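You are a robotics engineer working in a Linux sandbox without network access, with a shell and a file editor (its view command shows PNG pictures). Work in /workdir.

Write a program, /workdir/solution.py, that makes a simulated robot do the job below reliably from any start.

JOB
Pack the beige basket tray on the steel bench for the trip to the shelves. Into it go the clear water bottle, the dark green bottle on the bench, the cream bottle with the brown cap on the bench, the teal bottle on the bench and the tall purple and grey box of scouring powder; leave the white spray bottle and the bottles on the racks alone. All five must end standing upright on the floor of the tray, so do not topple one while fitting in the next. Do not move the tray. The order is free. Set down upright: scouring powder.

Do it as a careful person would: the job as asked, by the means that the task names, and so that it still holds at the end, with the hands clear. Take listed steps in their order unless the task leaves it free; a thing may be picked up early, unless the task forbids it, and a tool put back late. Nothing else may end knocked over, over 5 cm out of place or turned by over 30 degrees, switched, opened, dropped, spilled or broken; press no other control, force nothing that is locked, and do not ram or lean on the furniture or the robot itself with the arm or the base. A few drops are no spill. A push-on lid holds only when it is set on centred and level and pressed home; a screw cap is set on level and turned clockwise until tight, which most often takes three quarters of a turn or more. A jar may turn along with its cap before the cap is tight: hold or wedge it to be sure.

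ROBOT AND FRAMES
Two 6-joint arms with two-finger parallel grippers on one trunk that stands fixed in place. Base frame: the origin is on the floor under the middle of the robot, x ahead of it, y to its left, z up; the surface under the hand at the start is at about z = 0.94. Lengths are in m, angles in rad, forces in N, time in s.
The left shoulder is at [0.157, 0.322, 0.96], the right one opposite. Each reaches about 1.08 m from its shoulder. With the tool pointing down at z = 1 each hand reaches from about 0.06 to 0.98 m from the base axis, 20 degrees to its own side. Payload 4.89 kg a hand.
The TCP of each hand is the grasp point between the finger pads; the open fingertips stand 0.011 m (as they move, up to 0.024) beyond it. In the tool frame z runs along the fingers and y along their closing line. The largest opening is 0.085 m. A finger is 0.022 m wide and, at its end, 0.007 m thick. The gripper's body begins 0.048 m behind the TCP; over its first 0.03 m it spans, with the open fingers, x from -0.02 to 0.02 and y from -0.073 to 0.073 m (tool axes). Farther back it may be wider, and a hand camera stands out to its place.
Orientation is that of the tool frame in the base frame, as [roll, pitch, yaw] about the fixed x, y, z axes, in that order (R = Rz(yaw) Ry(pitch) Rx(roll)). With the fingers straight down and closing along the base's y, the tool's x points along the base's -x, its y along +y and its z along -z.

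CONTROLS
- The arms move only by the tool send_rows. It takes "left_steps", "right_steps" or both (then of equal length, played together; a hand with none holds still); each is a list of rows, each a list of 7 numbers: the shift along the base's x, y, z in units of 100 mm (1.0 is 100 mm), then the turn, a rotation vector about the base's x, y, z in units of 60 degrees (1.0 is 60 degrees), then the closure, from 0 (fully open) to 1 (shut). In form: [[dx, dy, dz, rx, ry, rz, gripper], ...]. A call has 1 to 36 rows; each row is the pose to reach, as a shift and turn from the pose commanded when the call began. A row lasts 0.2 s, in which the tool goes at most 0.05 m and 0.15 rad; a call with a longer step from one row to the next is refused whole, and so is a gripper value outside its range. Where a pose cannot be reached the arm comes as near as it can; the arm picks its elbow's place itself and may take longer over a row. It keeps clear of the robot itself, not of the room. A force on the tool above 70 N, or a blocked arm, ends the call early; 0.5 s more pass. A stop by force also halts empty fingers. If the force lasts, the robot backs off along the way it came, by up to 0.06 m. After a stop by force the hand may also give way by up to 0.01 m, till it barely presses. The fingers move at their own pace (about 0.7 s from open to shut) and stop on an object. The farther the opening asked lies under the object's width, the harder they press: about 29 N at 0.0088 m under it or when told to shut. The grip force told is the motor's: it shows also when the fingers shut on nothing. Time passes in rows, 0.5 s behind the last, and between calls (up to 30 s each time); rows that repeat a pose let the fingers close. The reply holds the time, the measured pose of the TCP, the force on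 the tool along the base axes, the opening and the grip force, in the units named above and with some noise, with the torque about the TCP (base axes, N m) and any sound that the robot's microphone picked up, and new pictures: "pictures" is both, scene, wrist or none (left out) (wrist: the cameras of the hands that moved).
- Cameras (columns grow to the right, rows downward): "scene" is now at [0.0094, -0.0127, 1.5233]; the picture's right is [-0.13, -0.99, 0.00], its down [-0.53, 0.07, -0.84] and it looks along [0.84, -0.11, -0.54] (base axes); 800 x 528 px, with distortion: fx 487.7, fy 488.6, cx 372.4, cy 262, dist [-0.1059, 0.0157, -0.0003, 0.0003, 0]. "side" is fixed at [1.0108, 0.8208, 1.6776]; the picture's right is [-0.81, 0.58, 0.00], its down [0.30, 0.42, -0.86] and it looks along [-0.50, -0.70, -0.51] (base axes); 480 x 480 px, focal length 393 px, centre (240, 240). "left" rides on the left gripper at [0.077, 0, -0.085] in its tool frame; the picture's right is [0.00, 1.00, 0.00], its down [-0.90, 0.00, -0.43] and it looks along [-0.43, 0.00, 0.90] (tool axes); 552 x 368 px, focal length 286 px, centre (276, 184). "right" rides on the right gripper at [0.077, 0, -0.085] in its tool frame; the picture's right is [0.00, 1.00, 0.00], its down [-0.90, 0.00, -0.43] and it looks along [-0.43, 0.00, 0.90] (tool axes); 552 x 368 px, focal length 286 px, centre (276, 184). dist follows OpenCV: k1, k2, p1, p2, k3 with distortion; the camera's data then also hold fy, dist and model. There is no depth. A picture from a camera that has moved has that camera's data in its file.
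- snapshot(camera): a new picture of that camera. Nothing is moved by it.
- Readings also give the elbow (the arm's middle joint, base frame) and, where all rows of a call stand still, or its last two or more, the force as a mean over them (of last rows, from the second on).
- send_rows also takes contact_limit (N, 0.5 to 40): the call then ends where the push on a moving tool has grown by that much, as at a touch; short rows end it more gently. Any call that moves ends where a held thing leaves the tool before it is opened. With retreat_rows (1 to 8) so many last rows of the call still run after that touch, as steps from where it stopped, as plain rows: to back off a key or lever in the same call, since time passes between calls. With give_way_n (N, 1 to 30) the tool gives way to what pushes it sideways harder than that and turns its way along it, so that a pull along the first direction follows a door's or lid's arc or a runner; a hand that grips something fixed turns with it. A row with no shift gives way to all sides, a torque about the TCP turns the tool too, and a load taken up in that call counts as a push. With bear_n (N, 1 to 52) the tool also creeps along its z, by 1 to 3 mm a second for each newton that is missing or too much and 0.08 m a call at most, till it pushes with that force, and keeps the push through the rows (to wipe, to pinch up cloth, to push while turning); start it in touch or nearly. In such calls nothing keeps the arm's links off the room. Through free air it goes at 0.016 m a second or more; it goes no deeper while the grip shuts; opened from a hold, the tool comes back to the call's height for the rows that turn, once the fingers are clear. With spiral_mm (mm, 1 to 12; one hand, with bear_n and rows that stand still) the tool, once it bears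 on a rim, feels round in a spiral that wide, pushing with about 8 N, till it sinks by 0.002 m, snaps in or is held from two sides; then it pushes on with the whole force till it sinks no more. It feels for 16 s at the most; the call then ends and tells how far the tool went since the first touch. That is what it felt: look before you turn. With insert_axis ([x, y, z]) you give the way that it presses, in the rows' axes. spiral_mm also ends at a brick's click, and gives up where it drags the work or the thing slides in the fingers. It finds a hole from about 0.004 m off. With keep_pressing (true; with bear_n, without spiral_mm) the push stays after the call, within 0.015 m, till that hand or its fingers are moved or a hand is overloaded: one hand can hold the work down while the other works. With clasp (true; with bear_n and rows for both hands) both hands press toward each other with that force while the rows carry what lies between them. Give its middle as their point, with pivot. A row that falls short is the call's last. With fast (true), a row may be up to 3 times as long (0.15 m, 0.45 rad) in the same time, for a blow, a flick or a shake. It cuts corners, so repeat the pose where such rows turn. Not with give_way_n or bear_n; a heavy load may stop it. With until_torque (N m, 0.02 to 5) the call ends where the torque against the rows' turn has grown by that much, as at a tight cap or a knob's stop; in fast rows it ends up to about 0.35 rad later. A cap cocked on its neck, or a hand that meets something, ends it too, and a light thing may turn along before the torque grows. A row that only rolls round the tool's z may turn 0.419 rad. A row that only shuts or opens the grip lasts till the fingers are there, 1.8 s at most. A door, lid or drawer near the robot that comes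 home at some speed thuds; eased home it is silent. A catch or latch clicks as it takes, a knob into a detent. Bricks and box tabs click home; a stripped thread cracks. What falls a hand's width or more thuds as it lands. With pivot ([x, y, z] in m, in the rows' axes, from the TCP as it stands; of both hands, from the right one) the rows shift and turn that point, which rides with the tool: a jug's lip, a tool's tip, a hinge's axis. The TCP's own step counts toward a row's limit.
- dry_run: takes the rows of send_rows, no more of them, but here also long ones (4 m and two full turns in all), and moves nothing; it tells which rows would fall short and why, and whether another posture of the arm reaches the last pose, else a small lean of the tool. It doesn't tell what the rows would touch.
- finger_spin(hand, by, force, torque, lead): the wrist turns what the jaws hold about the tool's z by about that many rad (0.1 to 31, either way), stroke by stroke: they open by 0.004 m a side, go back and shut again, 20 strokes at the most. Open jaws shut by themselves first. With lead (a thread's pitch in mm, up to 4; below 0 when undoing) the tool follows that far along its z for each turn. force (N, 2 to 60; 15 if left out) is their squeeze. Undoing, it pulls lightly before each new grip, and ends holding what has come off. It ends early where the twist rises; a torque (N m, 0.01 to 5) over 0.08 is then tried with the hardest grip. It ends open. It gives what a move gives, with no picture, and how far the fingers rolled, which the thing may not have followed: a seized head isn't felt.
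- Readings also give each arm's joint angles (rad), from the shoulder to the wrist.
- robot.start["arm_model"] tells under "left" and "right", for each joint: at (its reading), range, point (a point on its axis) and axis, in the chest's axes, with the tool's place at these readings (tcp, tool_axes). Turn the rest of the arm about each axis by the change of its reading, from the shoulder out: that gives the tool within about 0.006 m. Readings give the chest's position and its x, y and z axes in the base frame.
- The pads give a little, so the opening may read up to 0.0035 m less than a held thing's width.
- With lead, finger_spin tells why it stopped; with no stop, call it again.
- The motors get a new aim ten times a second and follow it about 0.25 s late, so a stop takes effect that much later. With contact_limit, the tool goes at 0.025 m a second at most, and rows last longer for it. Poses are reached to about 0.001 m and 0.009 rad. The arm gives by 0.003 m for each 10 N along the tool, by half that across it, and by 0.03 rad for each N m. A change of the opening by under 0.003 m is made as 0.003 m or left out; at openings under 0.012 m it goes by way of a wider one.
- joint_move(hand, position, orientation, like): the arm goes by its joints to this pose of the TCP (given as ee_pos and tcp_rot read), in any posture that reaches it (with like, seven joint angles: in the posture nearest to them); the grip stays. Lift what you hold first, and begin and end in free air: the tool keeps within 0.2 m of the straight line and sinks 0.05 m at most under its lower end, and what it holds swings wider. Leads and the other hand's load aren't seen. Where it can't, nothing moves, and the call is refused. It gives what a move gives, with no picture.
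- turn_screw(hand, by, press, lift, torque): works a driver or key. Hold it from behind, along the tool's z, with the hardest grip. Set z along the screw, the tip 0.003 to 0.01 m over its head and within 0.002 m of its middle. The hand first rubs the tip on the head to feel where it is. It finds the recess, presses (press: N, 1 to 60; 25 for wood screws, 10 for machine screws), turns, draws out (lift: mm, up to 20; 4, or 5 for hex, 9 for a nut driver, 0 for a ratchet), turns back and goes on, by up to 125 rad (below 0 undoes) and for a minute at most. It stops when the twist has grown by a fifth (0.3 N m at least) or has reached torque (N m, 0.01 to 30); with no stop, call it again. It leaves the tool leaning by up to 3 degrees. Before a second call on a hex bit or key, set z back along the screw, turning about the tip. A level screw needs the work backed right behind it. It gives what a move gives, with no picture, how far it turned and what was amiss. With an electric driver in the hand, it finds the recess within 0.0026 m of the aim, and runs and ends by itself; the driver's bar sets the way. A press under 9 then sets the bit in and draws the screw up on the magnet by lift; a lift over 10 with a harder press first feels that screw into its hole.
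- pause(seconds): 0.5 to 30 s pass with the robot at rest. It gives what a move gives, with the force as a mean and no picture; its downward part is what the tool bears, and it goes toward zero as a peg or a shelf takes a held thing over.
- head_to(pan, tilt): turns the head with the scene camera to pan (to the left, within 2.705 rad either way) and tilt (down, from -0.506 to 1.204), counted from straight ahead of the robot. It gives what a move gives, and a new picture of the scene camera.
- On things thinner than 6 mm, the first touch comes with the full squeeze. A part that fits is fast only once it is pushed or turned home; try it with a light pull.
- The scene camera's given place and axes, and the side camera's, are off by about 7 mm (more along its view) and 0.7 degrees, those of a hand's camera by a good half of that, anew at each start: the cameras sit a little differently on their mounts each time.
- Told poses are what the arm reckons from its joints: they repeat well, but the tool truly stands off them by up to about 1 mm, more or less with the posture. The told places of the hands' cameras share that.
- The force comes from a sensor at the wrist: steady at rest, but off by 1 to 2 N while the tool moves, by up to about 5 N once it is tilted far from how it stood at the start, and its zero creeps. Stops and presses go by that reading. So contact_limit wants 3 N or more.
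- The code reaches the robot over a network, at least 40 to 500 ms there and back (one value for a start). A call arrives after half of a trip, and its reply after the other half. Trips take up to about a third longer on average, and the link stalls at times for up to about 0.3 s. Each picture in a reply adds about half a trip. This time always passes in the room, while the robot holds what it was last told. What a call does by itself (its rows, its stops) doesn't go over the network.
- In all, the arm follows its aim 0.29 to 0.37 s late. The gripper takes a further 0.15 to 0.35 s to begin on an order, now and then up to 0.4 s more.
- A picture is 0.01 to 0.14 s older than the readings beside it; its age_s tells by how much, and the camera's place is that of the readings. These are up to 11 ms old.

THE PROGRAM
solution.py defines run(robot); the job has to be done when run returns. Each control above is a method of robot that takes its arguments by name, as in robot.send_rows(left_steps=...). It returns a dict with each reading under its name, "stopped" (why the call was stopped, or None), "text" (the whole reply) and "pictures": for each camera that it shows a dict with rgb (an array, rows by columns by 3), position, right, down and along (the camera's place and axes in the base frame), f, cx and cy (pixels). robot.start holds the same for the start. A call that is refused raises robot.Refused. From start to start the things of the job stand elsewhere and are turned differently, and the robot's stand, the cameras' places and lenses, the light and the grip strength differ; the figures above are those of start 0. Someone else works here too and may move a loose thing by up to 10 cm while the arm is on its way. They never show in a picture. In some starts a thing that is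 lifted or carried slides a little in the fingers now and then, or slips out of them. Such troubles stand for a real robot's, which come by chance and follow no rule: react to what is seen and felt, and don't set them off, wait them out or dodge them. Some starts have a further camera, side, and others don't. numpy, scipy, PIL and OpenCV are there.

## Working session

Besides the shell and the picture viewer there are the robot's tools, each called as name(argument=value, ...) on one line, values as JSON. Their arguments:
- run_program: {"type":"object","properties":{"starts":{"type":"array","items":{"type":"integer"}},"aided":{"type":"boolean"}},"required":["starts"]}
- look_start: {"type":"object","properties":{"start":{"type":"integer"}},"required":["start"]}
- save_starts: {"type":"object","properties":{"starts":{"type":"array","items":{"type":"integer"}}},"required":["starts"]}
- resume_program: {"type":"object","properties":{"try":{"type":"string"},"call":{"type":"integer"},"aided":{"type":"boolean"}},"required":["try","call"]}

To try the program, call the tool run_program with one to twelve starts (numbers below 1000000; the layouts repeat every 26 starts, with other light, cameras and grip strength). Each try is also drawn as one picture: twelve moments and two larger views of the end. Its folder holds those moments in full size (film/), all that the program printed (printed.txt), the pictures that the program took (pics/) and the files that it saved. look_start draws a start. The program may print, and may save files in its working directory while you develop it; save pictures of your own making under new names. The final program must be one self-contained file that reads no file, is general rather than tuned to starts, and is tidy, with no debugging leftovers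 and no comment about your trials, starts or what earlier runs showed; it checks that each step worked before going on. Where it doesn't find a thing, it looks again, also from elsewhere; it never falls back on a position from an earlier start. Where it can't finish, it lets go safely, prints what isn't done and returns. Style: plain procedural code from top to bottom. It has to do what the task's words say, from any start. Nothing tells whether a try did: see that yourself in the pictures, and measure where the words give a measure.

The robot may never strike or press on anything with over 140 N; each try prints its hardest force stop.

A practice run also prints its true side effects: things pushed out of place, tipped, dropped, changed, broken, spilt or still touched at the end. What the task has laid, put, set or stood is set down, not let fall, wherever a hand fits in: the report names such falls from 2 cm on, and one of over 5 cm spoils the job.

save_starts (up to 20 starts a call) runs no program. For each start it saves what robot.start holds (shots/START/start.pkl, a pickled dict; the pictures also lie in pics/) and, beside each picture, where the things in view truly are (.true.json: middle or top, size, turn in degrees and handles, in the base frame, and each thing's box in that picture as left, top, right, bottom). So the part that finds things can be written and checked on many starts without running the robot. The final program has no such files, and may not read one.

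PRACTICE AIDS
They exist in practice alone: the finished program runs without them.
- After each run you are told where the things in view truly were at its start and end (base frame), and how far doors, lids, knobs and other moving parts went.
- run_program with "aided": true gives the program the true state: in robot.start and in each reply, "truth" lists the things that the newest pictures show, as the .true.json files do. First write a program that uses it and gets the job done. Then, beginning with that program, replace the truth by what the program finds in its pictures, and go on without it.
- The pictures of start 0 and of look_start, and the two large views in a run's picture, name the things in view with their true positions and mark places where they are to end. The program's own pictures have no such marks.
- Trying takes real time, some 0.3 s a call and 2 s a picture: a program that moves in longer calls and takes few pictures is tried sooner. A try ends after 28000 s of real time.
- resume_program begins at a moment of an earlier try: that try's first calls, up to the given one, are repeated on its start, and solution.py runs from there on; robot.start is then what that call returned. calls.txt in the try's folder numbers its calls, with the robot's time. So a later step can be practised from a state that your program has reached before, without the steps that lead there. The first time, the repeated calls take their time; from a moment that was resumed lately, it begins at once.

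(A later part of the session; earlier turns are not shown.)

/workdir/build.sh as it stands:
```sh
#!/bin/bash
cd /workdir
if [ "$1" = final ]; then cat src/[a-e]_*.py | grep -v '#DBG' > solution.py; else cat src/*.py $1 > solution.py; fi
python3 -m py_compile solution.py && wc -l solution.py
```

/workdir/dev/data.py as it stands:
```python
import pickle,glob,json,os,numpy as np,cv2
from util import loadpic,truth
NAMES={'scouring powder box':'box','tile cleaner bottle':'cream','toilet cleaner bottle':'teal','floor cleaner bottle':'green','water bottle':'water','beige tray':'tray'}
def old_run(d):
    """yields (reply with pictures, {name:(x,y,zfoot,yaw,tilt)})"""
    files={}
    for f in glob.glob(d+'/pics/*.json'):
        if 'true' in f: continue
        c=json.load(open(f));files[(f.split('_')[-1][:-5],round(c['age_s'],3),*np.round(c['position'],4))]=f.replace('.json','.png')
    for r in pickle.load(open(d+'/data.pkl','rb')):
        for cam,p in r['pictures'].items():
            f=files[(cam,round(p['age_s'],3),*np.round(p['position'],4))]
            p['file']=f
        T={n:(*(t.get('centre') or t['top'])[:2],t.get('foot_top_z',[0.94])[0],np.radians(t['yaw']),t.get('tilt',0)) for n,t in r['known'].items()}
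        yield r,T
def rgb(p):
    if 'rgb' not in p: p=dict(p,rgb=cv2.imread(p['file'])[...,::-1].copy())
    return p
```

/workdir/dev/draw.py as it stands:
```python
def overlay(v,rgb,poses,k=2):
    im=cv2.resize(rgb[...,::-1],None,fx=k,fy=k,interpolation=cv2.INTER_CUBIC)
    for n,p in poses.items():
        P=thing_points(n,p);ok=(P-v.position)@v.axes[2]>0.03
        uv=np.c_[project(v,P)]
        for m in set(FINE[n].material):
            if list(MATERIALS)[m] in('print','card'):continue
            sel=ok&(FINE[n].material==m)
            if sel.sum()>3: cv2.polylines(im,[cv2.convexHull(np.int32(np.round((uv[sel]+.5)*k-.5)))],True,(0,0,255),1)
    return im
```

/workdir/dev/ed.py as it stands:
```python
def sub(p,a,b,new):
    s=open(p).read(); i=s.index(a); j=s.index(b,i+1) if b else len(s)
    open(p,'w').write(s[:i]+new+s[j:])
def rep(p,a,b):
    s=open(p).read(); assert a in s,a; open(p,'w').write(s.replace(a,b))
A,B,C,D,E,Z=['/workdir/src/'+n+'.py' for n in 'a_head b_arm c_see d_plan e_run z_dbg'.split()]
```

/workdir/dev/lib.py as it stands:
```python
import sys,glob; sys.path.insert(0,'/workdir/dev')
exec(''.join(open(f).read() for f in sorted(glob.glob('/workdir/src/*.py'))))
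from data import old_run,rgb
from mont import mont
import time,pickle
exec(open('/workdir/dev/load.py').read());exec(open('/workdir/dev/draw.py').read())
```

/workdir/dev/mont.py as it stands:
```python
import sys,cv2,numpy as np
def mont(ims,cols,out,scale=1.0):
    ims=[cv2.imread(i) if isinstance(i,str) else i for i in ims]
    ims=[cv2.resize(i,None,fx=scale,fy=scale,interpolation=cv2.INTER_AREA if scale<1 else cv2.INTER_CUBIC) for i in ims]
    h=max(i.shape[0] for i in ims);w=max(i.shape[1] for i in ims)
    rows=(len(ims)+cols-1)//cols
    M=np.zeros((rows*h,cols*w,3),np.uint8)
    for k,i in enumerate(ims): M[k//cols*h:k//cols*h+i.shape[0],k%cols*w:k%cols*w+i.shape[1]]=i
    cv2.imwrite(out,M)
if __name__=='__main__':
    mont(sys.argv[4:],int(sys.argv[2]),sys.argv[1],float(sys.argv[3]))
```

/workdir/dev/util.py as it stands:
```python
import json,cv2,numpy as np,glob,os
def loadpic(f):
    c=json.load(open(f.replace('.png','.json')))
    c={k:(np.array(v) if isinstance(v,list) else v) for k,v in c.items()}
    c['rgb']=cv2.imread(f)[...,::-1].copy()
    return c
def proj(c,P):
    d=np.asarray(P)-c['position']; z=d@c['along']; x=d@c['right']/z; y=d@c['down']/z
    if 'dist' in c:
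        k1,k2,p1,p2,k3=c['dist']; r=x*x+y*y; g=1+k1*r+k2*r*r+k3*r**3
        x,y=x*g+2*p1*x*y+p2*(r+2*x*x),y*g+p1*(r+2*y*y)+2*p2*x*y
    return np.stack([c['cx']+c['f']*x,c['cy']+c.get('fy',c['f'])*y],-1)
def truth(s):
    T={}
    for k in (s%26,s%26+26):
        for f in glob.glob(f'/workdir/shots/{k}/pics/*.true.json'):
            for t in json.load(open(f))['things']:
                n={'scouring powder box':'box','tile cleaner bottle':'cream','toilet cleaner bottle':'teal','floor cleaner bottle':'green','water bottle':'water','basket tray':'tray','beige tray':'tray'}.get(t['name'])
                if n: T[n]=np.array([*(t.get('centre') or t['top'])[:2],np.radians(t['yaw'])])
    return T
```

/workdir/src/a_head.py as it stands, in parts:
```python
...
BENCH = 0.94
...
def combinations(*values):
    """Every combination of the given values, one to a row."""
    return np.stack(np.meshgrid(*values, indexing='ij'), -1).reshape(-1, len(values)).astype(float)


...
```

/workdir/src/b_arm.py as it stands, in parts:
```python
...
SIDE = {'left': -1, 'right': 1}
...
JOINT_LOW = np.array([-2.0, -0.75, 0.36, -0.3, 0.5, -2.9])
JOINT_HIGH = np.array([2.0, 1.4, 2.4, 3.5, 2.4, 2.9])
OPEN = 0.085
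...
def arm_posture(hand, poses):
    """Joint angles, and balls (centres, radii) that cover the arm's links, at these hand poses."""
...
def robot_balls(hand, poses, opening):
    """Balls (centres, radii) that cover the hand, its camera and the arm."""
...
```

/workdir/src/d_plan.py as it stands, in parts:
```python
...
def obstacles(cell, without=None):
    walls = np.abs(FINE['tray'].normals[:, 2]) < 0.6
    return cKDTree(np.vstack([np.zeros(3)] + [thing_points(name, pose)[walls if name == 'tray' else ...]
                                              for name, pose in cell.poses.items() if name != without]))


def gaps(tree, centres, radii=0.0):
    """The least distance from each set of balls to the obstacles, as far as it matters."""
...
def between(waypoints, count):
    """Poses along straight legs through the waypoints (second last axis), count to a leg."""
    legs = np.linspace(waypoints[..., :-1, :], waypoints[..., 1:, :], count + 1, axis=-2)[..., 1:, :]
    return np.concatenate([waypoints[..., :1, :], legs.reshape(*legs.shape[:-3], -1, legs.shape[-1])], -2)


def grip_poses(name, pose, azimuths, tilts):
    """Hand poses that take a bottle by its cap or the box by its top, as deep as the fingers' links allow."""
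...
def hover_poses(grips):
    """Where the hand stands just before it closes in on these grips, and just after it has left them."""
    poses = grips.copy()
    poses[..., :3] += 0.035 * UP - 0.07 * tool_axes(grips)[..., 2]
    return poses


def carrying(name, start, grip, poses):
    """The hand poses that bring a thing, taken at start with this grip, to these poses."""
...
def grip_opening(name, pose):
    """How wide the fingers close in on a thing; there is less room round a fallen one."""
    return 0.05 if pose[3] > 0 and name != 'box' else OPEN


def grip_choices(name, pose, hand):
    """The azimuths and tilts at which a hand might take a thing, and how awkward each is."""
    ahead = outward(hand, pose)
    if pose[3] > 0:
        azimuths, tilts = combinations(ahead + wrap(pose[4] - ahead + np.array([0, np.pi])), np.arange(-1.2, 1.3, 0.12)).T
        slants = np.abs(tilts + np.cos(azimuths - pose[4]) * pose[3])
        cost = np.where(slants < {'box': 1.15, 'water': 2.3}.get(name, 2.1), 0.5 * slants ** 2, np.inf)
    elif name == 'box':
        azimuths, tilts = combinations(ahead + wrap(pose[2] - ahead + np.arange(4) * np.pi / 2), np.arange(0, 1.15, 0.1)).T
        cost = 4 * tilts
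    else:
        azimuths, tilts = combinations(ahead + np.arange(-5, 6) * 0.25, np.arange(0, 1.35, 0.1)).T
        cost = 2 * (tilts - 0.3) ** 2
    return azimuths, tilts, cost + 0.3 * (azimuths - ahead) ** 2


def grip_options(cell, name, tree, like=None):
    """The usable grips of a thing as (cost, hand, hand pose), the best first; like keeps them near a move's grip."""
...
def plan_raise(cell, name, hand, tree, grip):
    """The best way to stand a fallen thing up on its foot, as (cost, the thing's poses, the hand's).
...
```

```bash
cd /workdir; export OMP_NUM_THREADS=1 OPENBLAS_NUM_THREADS=1; grep -nE "^MOVE|handled|DROP|FOUND|MOVED|LOST|NUDGED|left the tool" runs/019_start200/log.txt | cut -c1-150; echo; grep -n -B12 -A8 "MOVED teal" runs/019_start205/log.txt | cut -c1-170; grep -n -A3 "NUDGED" runs/019_start205/log.txt runs/019_start207/log.txt runs/019_start200/log.txt | cut -c1-200; cat dev/last.py; python3 dev/last.py runs/019_start200
```

```text
12:MOVE cream right c1.7 [ 0.784 -0.143  1.165  0.366  0.4  ] [ 0.539 -0.066 -0.094  0.     0.     0.003] 0.4
29:  handled cream True
35:MOVE box left c2.1 [ 0.621  0.225  1.107 -0.277  0.   ] [ 0.542  0.036 -1.515  0.     0.     0.003] 0.0
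49:DROP box
53:  handled box False
71:   FOUND box [0.667 0.173 5.738 1.584 5.77  0.   ]
73:MOVE teal right c2.6 [ 0.908 -0.513  1.164 -0.612  0.6  ] [ 0.554 -0.16   0.067  0.     0.     0.003] 0.6
90:  handled teal True
96:MOVE green right c1.4 [ 0.475 -0.351  1.165  0.164  0.3  ] [ 0.429 -0.152  1.51   0.     0.     0.003] 0.3
113:  handled green True
119:MOVE water left c1.1 [ 0.482  0.359  1.156 -0.144  0.3  ] [0.424 0.022 0.362 0.    0.    0.003] 0.3
123:   NUDGED green [-2. -6.  0.  0.  0.  0.]
138:  handled water True

111-    t=238.7 right n=0 [ 0.543 -0.01   1.17 ]  w=0.0598 F=[0.4, 0.0, 0.1] 
112-    t=241.9 right n=11 [ 0.543 -0.011  1.275] [0 0 0 0 2] w=0.0598 F=[0.2, -0.4, -0.9] 
113-    t=246.1 right n=16 [ 0.4  -0.5   1.42] [0 0 0 0 4] w=0.0851 F=[0.6, 0.7, -0.1] 
114-  look ['scene', 'left', 'right'] tray q0.75/0.62 cream q0.68/1.00 teal q-0.28/1.00 green q0.73/1.00 water q0.76/0.98 box q0.76/1.00
115-   locate teal False [ 0.526 -0.035  2.504  0.     0.     0.   ] 123
116-    shown teal q0.77/0.98 top 0.97
117-    shown teal q-0.82/0.98 top 0.01
118-   locate teal False [0.575 0.092 2.858 0.    0.    0.   ] -33
119-   locate teal False [0.658 0.13  0.51  0.    0.    0.   ] -69
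120-   locate teal True [ 0.527 -0.036  2.494  0.029  2.805  0.   ] 122
121-   locate teal True [ 0.526 -0.037  2.483  0.025  1.973  0.   ] 122
122-   locate teal True [ 0.525 -0.037  2.479  0.026  0.849  0.   ] 122
123:   MOVED teal [ 0.526 -0.035  2.504  0.     0.     0.   ]
124-   err tray -1,0,-0 | cream 1,0,-2 | teal 1,2,2 | green -2,-0,0 | water -0,-1,0 | box -0,-1,-0
125-MOVE teal left c0.8 [ 0.524 -0.033  1.165 -0.774  0.3  ] [ 0.543 -0.01   2.382  0.     0.     0.003] 0.3
126-    t=261.8 left n=16 [ 0.509 -0.019  1.267] [ 0  0  0 -1  2] w=0.0851 F=[0.4, -0.6, 0.2] 
127-  look ['left', 'scene'] tray q0.82/0.62 cream q0.74/1.00 teal q0.69/1.00 green q0.69/0.81 water q0.74/1.00 box q0.80/0.63
128-    shown teal q0.76/1.00 top 0.99
129-   refit teal [  1.  -4. -60.   0.   0.   0.]
130-   err tray -1,0,-0 | cream 1,0,-2 | teal 2,-2,-1 | green -2,-0,0 | water -0,-1,0 | box -0,-1,-0
131-    t=266.2 left n=3 [ 0.51  -0.022  1.267] [ 0  1  0  3 -3] w=0.0851 F=[0.1, -0.4, 0.0] 
runs/019_start205/log.txt:187:   NUDGED teal [-6.  3.  0.  0.  0.  0.]
runs/019_start205/log.txt-188-    shown water q0.80/1.00 top 0.97
runs/019_start205/log.txt-189-   refit water [2. 2. 0. 0. 0. 0.]
runs/019_start205/log.txt-190-   err tray -1,0,-0 | cream 1,0,-2 | teal -2,1,-2 | green -2,-2,-1 | water 2,1,0 | box -0,-1,-0
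--
runs/019_start207/log.txt:166:   NUDGED green [-8.  1.  0.  0.  0.  0.]
runs/019_start207/log.txt-167-   err tray -1,1,0 | cream -0,-2,-5 | teal 3,-2,-2 | green -1,0,3 | water -2,-0,0 | box 0,-0,0
runs/019_start207/log.txt-168-MOVE water left c1.2 [ 0.575  0.345  1.156 -0.145  0.3  ] [ 0.51   0.102 -0.684  0.     0.     0.003] 0.3
runs/019_start207/log.txt-169-    t=327.6 left n=9 [0.555 0.348 1.258] [ 0  0  0  0 -5] w=0.0853 F=[0.5, -1.4, 1.0] 
--
runs/019_start200/log.txt:123:   NUDGED green [-2. -6.  0.  0.  0.  0.]
runs/019_start200/log.txt-124-    shown water q0.80/1.00 top 0.95
runs/019_start200/log.txt-125-   refit water [0. 1. 0. 0. 0. 0.]
runs/019_start200/log.txt-126-   err tray 3,-2,1 | cream 1,-3,1 | teal 1,-1,2 | green 0,-5,0 | water 2,-0,0 | box 11,-7,-1 lean 91/90
import sys,glob,cv2; sys.path.insert(0,'dev')
from mont import mont
ims=[]
for d in sys.argv[1:]:
    f=sorted(glob.glob(d+'/film/*'))[-1]; im=cv2.imread(f); h,w=im.shape[:2]
    im=cv2.resize(im[int(h*.12):int(h*.72),int(w*.18):int(w*.78)],(420,277)); cv2.putText(im,d.split('start')[1],(5,20),0,.6,(0,255,255),2); ims.append(im)
mont(ims,3,'dev/m.png')
```

View /workdir/dev/m.png

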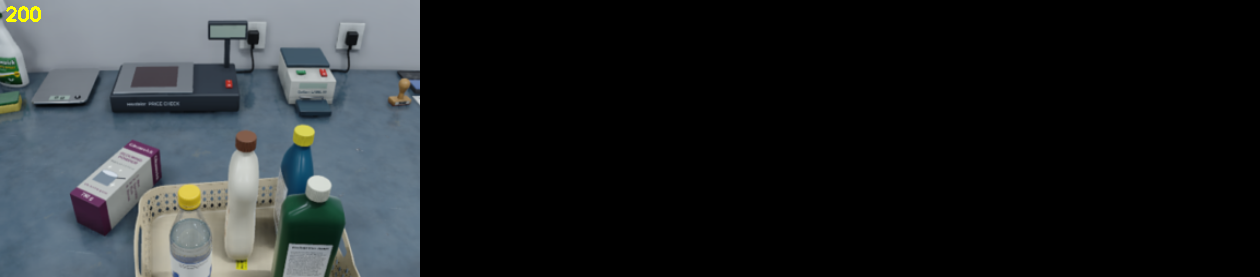

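```bash
cd /workdir; export OMP_NUM_THREADS=1 OPENBLAS_NUM_THREADS=1; sed -n 92,112p runs/019_start205/log.txt | cut -c1-190; cat dev/t_stuck.py; cat dev/t_fall.py
```

```text
   err tray -1,0,-0 | cream 1,0,-2 | teal -1,-0,-0 | green -2,-0,0 | water -0,-1,0 | box -0,-1,-0
MOVE teal right c1.7 [ 0.65  -0.248  1.165  0.283  0.   ] [ 0.542 -0.01  -0.756  0.     0.     0.003] 0.0
    t=205.8 right n=12 [ 0.65  -0.248  1.27 ] [ 0  0  0  4 -2] w=0.0851 F=[0.0, -0.3, 0.5] 
  look ['right', 'scene'] tray q0.82/0.75 cream q0.61/1.00 teal q0.84/1.00 green q0.60/0.19 water q0.13/0.01 box q0.68/0.63
    shown teal q0.84/1.00 top 0.98
   refit teal [1. 0. 1. 0. 0. 0.]
   err tray -1,0,-0 | cream 1,0,-2 | teal -0,-0,-0 | green -2,-0,0 | water -0,-1,0 | box -0,-1,-0
    t=209.7 right n=3 [ 0.651 -0.248  1.27 ] [ 0  0 -1 -5 -3] w=0.0851 F=[0.6, -0.7, 0.1] 
    t=215.3 right n=23 [ 0.651 -0.248  1.166] [0 0 1 4 7] w=0.0851 F=[-0.2, 0.0, 0.7] 
  at grip [ 0 0.9685144 ]
    t=218.5 right n=0 [ 0.65  -0.248  1.166]  w=0.0318 F=[0.1, -0.4, 0.9] 
    t=222.1 right n=13 [ 0.65  -0.249  1.27 ] [-1  0  0 -5 -3] w=0.0318 F=[0.6, 0.1, -6.0] 
  look ['right', 'scene'] tray q0.82/0.75 cream q0.62/1.00 green q0.58/0.18 water q0.12/0.01 box q0.70/0.63
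   err tray -1,0,-0 | cream 1,0,-2 | teal 2,1,-0 | green -2,-0,0 | water -0,-1,0 | box -0,-1,-0
    t=228.3 right n=16 [ 0.543 -0.01   1.271] [1 0 0 6 4] w=0.0318 F=[0.3, 0.2, -6.1] 
  look ['right', 'scene'] tray q0.79/0.70 cream q0.67/1.00 green q0.77/0.32 water q0.13/0.01 box q0.73/0.63
   err tray -1,0,-0 | cream 1,0,-2 | teal 0,1,-1 | green -2,-0,0 | water -0,-1,0 | box -0,-1,-0
    t=236.3 right n=25 [ 0.542 -0.01   1.17 ] [ 0  0 11  0  4] w=0.0318 F=[0.2, 0.3, -5.4] STOP stopped in row 24 (right hand): the force on the tool changed by as much as
  handled teal True
    t=238.7 right n=0 [ 0.543 -0.01   1.17 ]  w=0.0598 F=[0.4, 0.0, 0.1] 
    t=241.9 right n=11 [ 0.543 -0.011  1.275] [0 0 0 0 2] w=0.0598 F=[0.2, -0.4, -0.9] 
exec(open('dev/lib.py').read())
# planner on the first moment at which a thing was believed fallen
import os
if not os.path.exists('dev/stuck.pkl'):
    S=[]
    for d in sorted(glob.glob('runs/017_*')):
        done=set()
        for r in pickle.load(open(d+'/data.pkl','rb')):
            if 'cell' in r:
                for n,p in r['cell']['poses'].items():
                    if p[3]>0 and n not in done: done.add(n);S.append((d[-3:],SimpleNamespace(poses=r['cell']['poses'],failures=[],placed=set()),n))
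    pickle.dump(S,open('dev/stuck.pkl','wb'))
for op in (0.06,0.048):
    grip_opening=lambda name,pose:OPEN if name=='box' or pose[3]==0 else op
    print(op,[(d,n,len(grip_options(c,n,obstacles(c,n))),round(plan_move(c,n).cost,1)) for d,c,n in pickle.load(open('dev/stuck.pkl','rb'))])
    S=pickle.load(open('dev/falls.pkl','rb'))
    print([i for i in (1,6,11,12,14,15,21,27,30,31,34,35,36,38,42,43,54,56,57,62,63,69,79,81,95,97,101) if np.isfinite(plan_move(*S[i]).cost)])
exec(open('dev/lib.py').read())
from util import truth
def topple(cell,name,foot,rng):
    """pose after falling over from the upright pose foot"""
    tree=obstacles(cell,name);k=rng.integers(4)
    if name=='water': h=rng.uniform(0,7)
    elif name=='box' or rng.random()<0.15: h=foot[2]+k*np.pi/2
    else: h=foot[2]+np.pi/2+np.pi*(k%2)
    d=np.array([np.cos(h),np.sin(h)]);slide=rng.uniform(-0.03,0.06);last=None
    for lean in np.linspace(0.2,np.pi/2,30):
        p=np.r_[foot[:2]+d*(0.11*np.sin(lean)+0.03*(1-np.cos(lean))+slide*lean/1.57),foot[2],lean,h,0]
        if gaps(tree,thing_points(name,p,MEDIUM))<0.004: break
        last=p
    return last
def scenario(seed):
    rng=np.random.default_rng(seed)
    cell=SimpleNamespace(poses={n:np.r_[t,0,0,0] for n,t in truth(seed%26).items()},failures=[],placed=set())
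    P=plan_packing(cell);k=rng.integers(len(P))
    for p in P[:k]: cell.poses[p.name]=p.path[-1];cell.placed.add(p.name)
    p=P[k]
    for _ in range(50):
        foot=p.path[0].copy() if rng.random()<0.5 else between(p.path[1:4],20)[rng.integers(41)].copy();foot[5]=0
        if gaps(obstacles(cell,p.name),thing_points(p.name,foot,MEDIUM))<0.004:
            foot[:2]+=rng.normal(0,0.04,2)
            if gaps(obstacles(cell,p.name),thing_points(p.name,foot,MEDIUM))<0.004: continue
        f=topple(cell,p.name,foot,rng)
        if f is not None and f[3]>0.3 and f[0]>0.38: cell.poses[p.name]=f;return cell,p.name
    return scenario(seed+26*1000)
if __name__=='__main__' and sys.argv[1]=='make':
    pickle.dump([scenario(s) for s in range(104)],open('dev/falls.pkl','wb'));sys.exit()
S=pickle.load(open('dev/falls.pkl','rb'));ims=[];bad=[];costs=[]
col={'box':(160,0,160),'cream':(60,120,200),'teal':(160,140,0),'green':(0,120,0),'water':(255,80,0),'tray':(0,0,0)}
t0=time.time()
for i,(cell,name) in enumerate(S):
    if len(sys.argv)>2 and str(i) not in sys.argv[2:]: continue
    cell.reply=fake_reply();m=plan_move(cell,name);why=''
    if not np.isfinite(m.cost): why='raise' if grip_options(cell,name,obstacles(cell,name)) else 'grip'
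    costs.append(m.cost)
    if why:
        bad.append(f'{i}{name[0]}{why[0]}')
        im=np.full((200,300,3),255,'u1');px=lambda p:np.int32(np.c_[150-p[...,1]*200,250-p[...,0]*200])
        for n,p in cell.poses.items():
            (cv2.fillConvexPoly(im,cv2.convexHull(px(thing_points(n,p))),col[n]) if n==name else cv2.polylines(im,[cv2.convexHull(px(thing_points(n,p)))],True,col[n],1))
        cv2.circle(im,tuple(px(thing_points(name,cell.poses[name])[-1:])[0]),3,(0,0,255),-1)
        cv2.putText(im,f'{i} {name} {why} lean {cell.poses[name][3]:.2f}',(3,14),0,.45,(0,0,0));ims.append(im)
print(len(bad),bad,'costs',np.percentile([c for c in costs if np.isfinite(c)],[50,75,90,100]).round(1),f'{time.time()-t0:.0f}s')
if ims: mont(ims[:24],4,'dev/m.png')
```

```bash
cd /workdir; ls runs/019_start205; ls runs/019_start205/film; grep -nE " (23[0-9]|24[0-9])\.[0-9]" runs/019_start205/calls.txt | cut -c1-200 | head; python3 - <<'E'
import pickle
D=pickle.load(open('/workdir/runs/019_start205/data.pkl','rb'))
last=None
for r in D:
    if 'time' in r and 'toilet' in str(r.get('truth')):
        t=[t for t in r['truth'] if t['name']=='toilet cleaner bottle'][0]
        c=(t.get('centre') or t.get('middle'),t['yaw'],t.get('tilt'))
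        if c!=last: print(r['time'],c)
        last=c
E
```

```text
calls.txt
data.pkl
film
film.png
log.txt
pics
printed.txt
solution.py
00_0s.png
01_50s.png
02_66s.png
03_106s.png
04_129s.png
05_171s.png
06_207s.png
07_262s.png
08_284s.png
09_355s.png
10_382s.png
11_407s.png
81:81 236.3 s send_rows
82:82 238.7 s send_rows
83:83 241.9 s send_rows
84:84 246.1 s send_rows
85:85 246.4 s snapshot
86:86 246.9 s snapshot
87:87 247.5 s snapshot
```

```bash
cd /workdir; export OMP_NUM_THREADS=1 OPENBLAS_NUM_THREADS=1; cat > dev/t_why.py <<'E'
exec(open('dev/lib.py').read())
d=sys.argv[1]
for r in pickle.load(open(d+'/data.pkl','rb')):
    if 'cell' in r and any(p[3]>0 for p in r['cell']['poses'].values()): break
cell=SimpleNamespace(poses=r['cell']['poses'],failures=[],placed=set())
n=[n for n,p in cell.poses.items() if p[3]>0][0];pose=cell.poses[n];tree=obstacles(cell,n)
print(n,pose.round(2))
for hand in SIDE:
    az,ti,c=grip_choices(n,pose,hand);g=grip_poses(n,pose,az,ti)
    for k in np.where(np.isfinite(c))[0]:
        P=between(np.stack([hover_poses(g[k:k+1]),g[k:k+1]],1),4)
        j=arm_posture(hand,P)[0];ce,ra=robot_balls(hand,P,grip_opening(n,pose))
        print(hand,g[k].round(2),'jointbad',np.where(((j<JOINT_LOW)|(j>JOINT_HIGH)).any((0,1)))[0],j[0,-1].round(2),'gap',gaps(tree,ce,ra).min().round(3),'bench',((ce[...,2]-ra).min()-BENCH).round(3))
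for c,hand,g in grip_options(cell,n,tree): print(round(c,1),hand,g.round(2),plan_raise(cell,n,hand,tree,g)[0])
E
python3 dev/t_why.py runs/019_start200
```

```text
box [0.67 0.17 5.74 1.58 5.77 0.  ]
left [ 0.73  0.14  0.98 -0.51 -1.2 ] jointbad [2] [ 0.28  1.35  0.    0.16  1.78 -0.08] gap -0.037 bench -0.003
left [ 0.73  0.14  0.98 -0.51 -1.08] jointbad [2] [ 0.28  1.32  0.    0.25  1.77 -0.11] gap -0.038 bench 0.011
left [ 0.73  0.14  0.98 -0.51 -0.96] jointbad [2] [ 0.28  1.3   0.    0.35  1.76 -0.14] gap -0.038 bench 0.018
left [ 0.73  0.14  0.98 -0.51 -0.84] jointbad [2] [ 0.27  1.27  0.    0.44  1.75 -0.16] gap -0.036 bench 0.023
left [ 0.73  0.14  0.99 -0.51 -0.72] jointbad [2] [ 0.27  1.24  0.    0.54  1.73 -0.19] gap -0.034 bench 0.028
left [ 0.73  0.14  0.99 -0.51 -0.6 ] jointbad [2] [ 0.26  1.22  0.    0.64  1.71 -0.21] gap -0.032 bench 0.033
left [ 0.73  0.14  0.99 -0.51 -0.48] jointbad [2] [ 0.25  0.96  0.5   0.99  1.69 -0.23] gap -0.019 bench 0.034
left [0.73 0.14 0.99 2.63 0.48] jointbad [2 5] [0.25 0.96 0.5  0.99 1.69 2.91] gap -0.019 bench 0.034
left [0.73 0.14 0.99 2.63 0.6 ] jointbad [2 5] [0.26 1.22 0.   0.64 1.71 2.93] gap -0.032 bench 0.033
left [0.73 0.14 0.99 2.63 0.72] jointbad [2 5] [0.27 1.24 0.   0.54 1.73 2.96] gap -0.034 bench 0.028
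left [0.73 0.14 0.98 2.63 0.84] jointbad [2 5] [0.27 1.27 0.   0.44 1.75 2.98] gap -0.036 bench 0.023
left [0.73 0.14 0.98 2.63 0.96] jointbad [2 5] [0.28 1.3  0.   0.35 1.76 3.01] gap -0.038 bench 0.009
left [0.73 0.14 0.98 2.63 1.08] jointbad [2 5] [0.28 1.32 0.   0.25 1.77 3.03] gap -0.038 bench -0.007
left [0.73 0.14 0.98 2.63 1.2 ] jointbad [2 5] [0.28 1.35 0.   0.16 1.78 3.06] gap -0.037 bench -0.022
right [ 0.73  0.14  0.98 -0.51 -1.2 ] jointbad [2] [0.34 1.36 0.   0.33 0.79 0.39] gap -0.034 bench -0.003
right [ 0.73  0.14  0.98 -0.51 -1.08] jointbad [2] [0.35 1.34 0.   0.45 0.84 0.5 ] gap -0.029 bench 0.009
right [ 0.73  0.14  0.98 -0.51 -0.96] jointbad [2] [0.36 1.32 0.   0.57 0.89 0.6 ] gap -0.023 bench 0.014
right [ 0.73  0.14  0.98 -0.51 -0.84] jointbad [2] [0.37 1.3  0.   0.68 0.96 0.69] gap -0.016 bench 0.018
right [ 0.73  0.14  0.99 -0.51 -0.72] jointbad [2] [0.39 1.28 0.   0.78 1.03 0.76] gap -0.007 bench 0.021
right [ 0.73  0.14  0.99 -0.51 -0.6 ] jointbad [2] [0.41 1.26 0.   0.87 1.1  0.83] gap 0.004 bench 0.025
right [ 0.73  0.14  0.99 -0.51 -0.48] jointbad [2] [0.43 1.25 0.   0.95 1.19 0.89] gap 0.016 bench 0.027
right [0.73 0.14 0.99 2.63 0.48] jointbad [2] [ 0.43  1.25  0.    0.95  1.19 -2.25] gap 0.016 bench 0.027
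right [0.73 0.14 0.99 2.63 0.6 ] jointbad [2] [ 0.41  1.26  0.    0.87  1.1  -2.31] gap 0.004 bench 0.025
right [0.73 0.14 0.99 2.63 0.72] jointbad [2] [ 0.39  1.28  0.    0.78  1.03 -2.38] gap -0.007 bench 0.021
right [0.73 0.14 0.98 2.63 0.84] jointbad [2] [ 0.37  1.3   0.    0.68  0.96 -2.46] gap -0.016 bench 0.018
right [0.73 0.14 0.98 2.63 0.96] jointbad [2] [ 0.36  1.32  0.    0.57  0.89 -2.54] gap -0.023 bench 0.009
right [0.73 0.14 0.98 2.63 1.08] jointbad [2] [ 0.35  1.34  0.    0.45  0.84 -2.64] gap -0.029 bench -0.007
right [0.73 0.14 0.98 2.63 1.2 ] jointbad [2] [ 0.34  1.36  0.    0.33  0.79 -2.75] gap -0.034 bench -0.022
```

```bash
cd /workdir; export OMP_NUM_THREADS=1 OPENBLAS_NUM_THREADS=1; python3 - <<'E'
import pickle
D=pickle.load(open('/workdir/runs/019_start205/data.pkl','rb'))
last=None
for r in D:
    if 'time' in r and 'teal' in r['known']:
        t=r['known']['teal']
        c=(t.get('centre') or t.get('middle'),t['yaw'],t.get('tilt'))
        if c!=last: print(r['time'],c)
        last=c
E
python3 dev/t_fall.py test; python3 - <<'E'
exec(open('dev/ed.py').read())
rep(D,"{'box': 1.15, 'water': 2.3}","{'box': 1.75, 'water': 2.3}")
E
python3 dev/t_fall.py test;  python3 dev/t_why.py runs/019_start200 | tail -8
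```

```text
27 ['1tg', '6tr', '11cg', '12gg', '14cg', '15wr', '21bg', '27cr', '30cr', '31tg', '34cg', '35cr', '36bg', '38bg', '42cg', '43tg', '54bg', '56bg', '57cg', '62tg', '63tg', '69cg', '79cg', '81cr', '95tg', '97cg', '101br'] costs [ 3.8  6.  10.  16.9] 107s
27 ['1tg', '6tr', '11cg', '12gg', '14cg', '15wr', '21br', '27cr', '30cr', '31tg', '34cg', '35cr', '36bg', '38bg', '42cg', '43tg', '54bg', '56bg', '57cg', '62tg', '63tg', '69cg', '79cg', '81cr', '95tg', '97cg', '101br'] costs [ 3.8  6.  10.  16.9] 105s
right [0.73 0.14 0.98 2.63 0.84] jointbad [2] [ 0.37  1.3   0.    0.68  0.96 -2.46] gap -0.016 bench 0.018
right [0.73 0.14 0.98 2.63 0.96] jointbad [2] [ 0.36  1.32  0.    0.57  0.89 -2.54] gap -0.023 bench 0.009
right [0.73 0.14 0.98 2.63 1.08] jointbad [2] [ 0.35  1.34  0.    0.45  0.84 -2.64] gap -0.029 bench -0.007
right [0.73 0.14 0.98 2.63 1.2 ] jointbad [2] [ 0.34  1.36  0.    0.33  0.79 -2.75] gap -0.034 bench -0.022
0.9 left [ 0.72  0.15  0.99 -0.51 -0.24] inf
1.1 left [ 0.71  0.15  0.99 -0.51 -0.12] inf
1.3 left [ 0.71  0.15  0.99 -0.51 -0.  ] inf
1.5 left [ 0.71  0.15  0.99 -0.51  0.12] inf
```

View /workdir/dev/m.png

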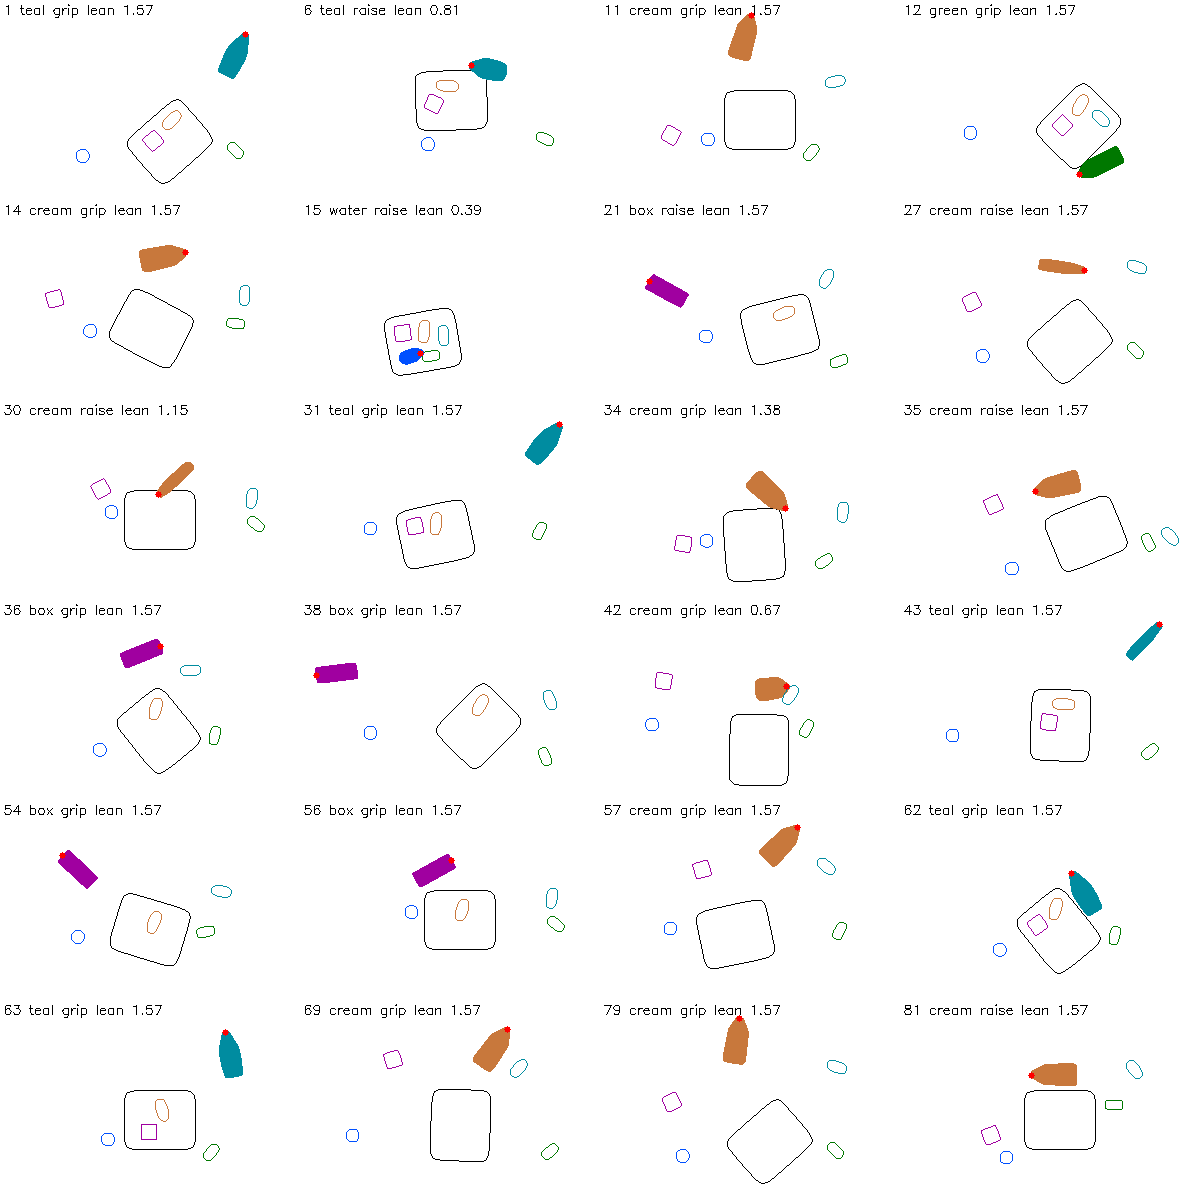

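```bash
cd /workdir; export OMP_NUM_THREADS=1 OPENBLAS_NUM_THREADS=1; cat >> dev/t_why.py <<'E'
c,hand,grip=grip_options(cell,n,tree)[0];start=pose;name=n
ahead = np.array([np.cos(start[4]), np.sin(start[4])])
along, aside, turn = combinations(np.arange(-0.15, 0.14, 0.035), (-0.06, 0, 0.06), np.arange(-3, 4) * 0.45).T
ends = np.c_[start[:2] + along[:, None] * ahead + aside[:, None] * (-ahead[1], ahead[0]), start[2] + turn, 0 * turn, start[4] + turn, 0 * turn]
H=carrying(name,start,grip,ends);P=between(np.stack([H,hover_poses(H)],1),3)
j=arm_posture(hand,P)[0];ce,ra=robot_balls(hand,P,OPEN)
for k in range(0,len(H),9): print(H[k].round(2),np.where(((j[k]<JOINT_LOW)|(j[k]>JOINT_HIGH)).any(0))[0],j[k,-1].round(2),gaps(tree,ce[k],ra).min().round(3),((ce[k][...,2]-ra).min()-BENCH).round(3))
print({k:v[:2].round(2) for k,v in cell.poses.items()})
E
python3 dev/t_why.py runs/019_start200 | tail -23
```

```text
1.5 left [ 0.71  0.15  0.99 -0.51  0.12] inf
[ 0.51  0.21  1.11 -1.86  1.34] [] [-0.39  0.25  1.49  0.52  0.71 -2.87] -0.005 0.088
[ 0.53  0.26  1.11 -0.96  1.34] [2 4] [-0.73 -0.48  2.25  1.28  0.26 -2.08] -0.04 0.088
[ 0.55  0.3   1.11 -0.06  1.34] [2 3] [-0.18 -0.4   2.62  3.56  1.33 -0.06] -0.019 0.051
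[0.53 0.17 1.11 0.84 1.34] [4] [0.81 0.16 1.77 1.59 2.9  1.92] 0.021 0.088
[ 0.59  0.29  1.11 -1.41  1.34] [4] [-0.61  0.16  1.62  0.69  0.5  -2.7 ] 0.008 0.088
[ 0.56  0.17  1.11 -0.51  1.34] [2 3] [-0.13 -0.26  2.54  3.57  0.95 -0.17] 0.048 0.052
[0.59 0.21 1.11 0.39 1.34] [3 4] [0.59 0.13 2.17 3.48 2.51 0.32] 0.014 0.055
[ 0.6   0.15  1.11 -1.86  1.34] [4] [-0.25  0.45  1.22  0.52  0.59 -2.79] 0.05 0.088
[ 0.62  0.2   1.11 -0.96  1.34] [4] [-0.44 -0.08  2.28  2.83  0.28 -0.93] -0.034 0.07
[ 0.65  0.25  1.11 -0.06  1.34] [3] [ 0.06 -0.03  2.37  3.68  1.57  0.  ] 0.011 0.051
[0.62 0.12 1.11 0.84 1.34] [4] [0.76 0.37 1.54 1.78 2.91 1.71] -0.008 0.088
[ 0.69  0.24  1.11 -1.41  1.34] [4] [-0.44  0.3   1.47  0.9   0.36 -2.48] 0.05 0.088
[ 0.65  0.11  1.11 -0.51  1.34] [3] [ 0.07  0.06  2.27  3.65  1.14 -0.11] -0.033 0.051
[0.68 0.16 1.11 0.39 1.34] [3 4] [0.58 0.34 1.9  3.42 2.5  0.31] -0.009 0.055
[ 0.69  0.1   1.11 -1.86  1.34] [4] [-0.15  0.68  0.86  0.47  0.49 -2.7 ] 0.05 0.088
[ 0.71  0.15  1.11 -0.96  1.34] [4] [-0.25  0.24  2.01  3.24  0.42 -0.54] -0.045 0.061
[ 0.74  0.2   1.11 -0.06  1.34] [3] [0.18 0.21 2.09 3.64 1.68 0.03] -0.044 0.051
[0.71 0.07 1.11 0.84 1.34] [4] [0.73 0.61 1.22 1.85 2.91 1.55] -0.038 0.088
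[ 0.78  0.19  1.11 -1.41  1.34] [4] [-0.31  0.46  1.3   1.2   0.27 -2.15] 0.05 0.088
[ 0.74  0.06  1.11 -0.51  1.34] [3] [ 0.17  0.29  1.98  3.6   1.24 -0.08] -0.046 0.051
[0.77 0.11 1.11 0.39 1.34] [4] [0.56 0.54 1.58 3.31 2.49 0.31] 0.01 0.055
{'tray': array([ 0.49, -0.06]), 'cream': array([ 0.54, -0.07]), 'teal': array([ 0.91, -0.52]), 'green': array([ 0.48, -0.35]), 'water': array([0.48, 0.36]), 'box': array([0.67, 0.17])}
```

```bash
cd /workdir; python3 - <<'E'
import pickle,glob
f=sorted(glob.glob('shots/*/start.pkl'))[0]
s=pickle.load(open(f,'rb'))
for j in s['arm_model']['right']['joints'] if 'joints' in s['arm_model']['right'] else s['arm_model']['right']: print(j)
exec(open('dev/ed.py').read())
rep(D,"{'box': 1.75, 'water': 2.3}","{'box': 1.6, 'water': 2.3}")
E
./build.sh
```

```text
at
range
point
axis
slides
tcp
tool_axes
1191 solution.py
```

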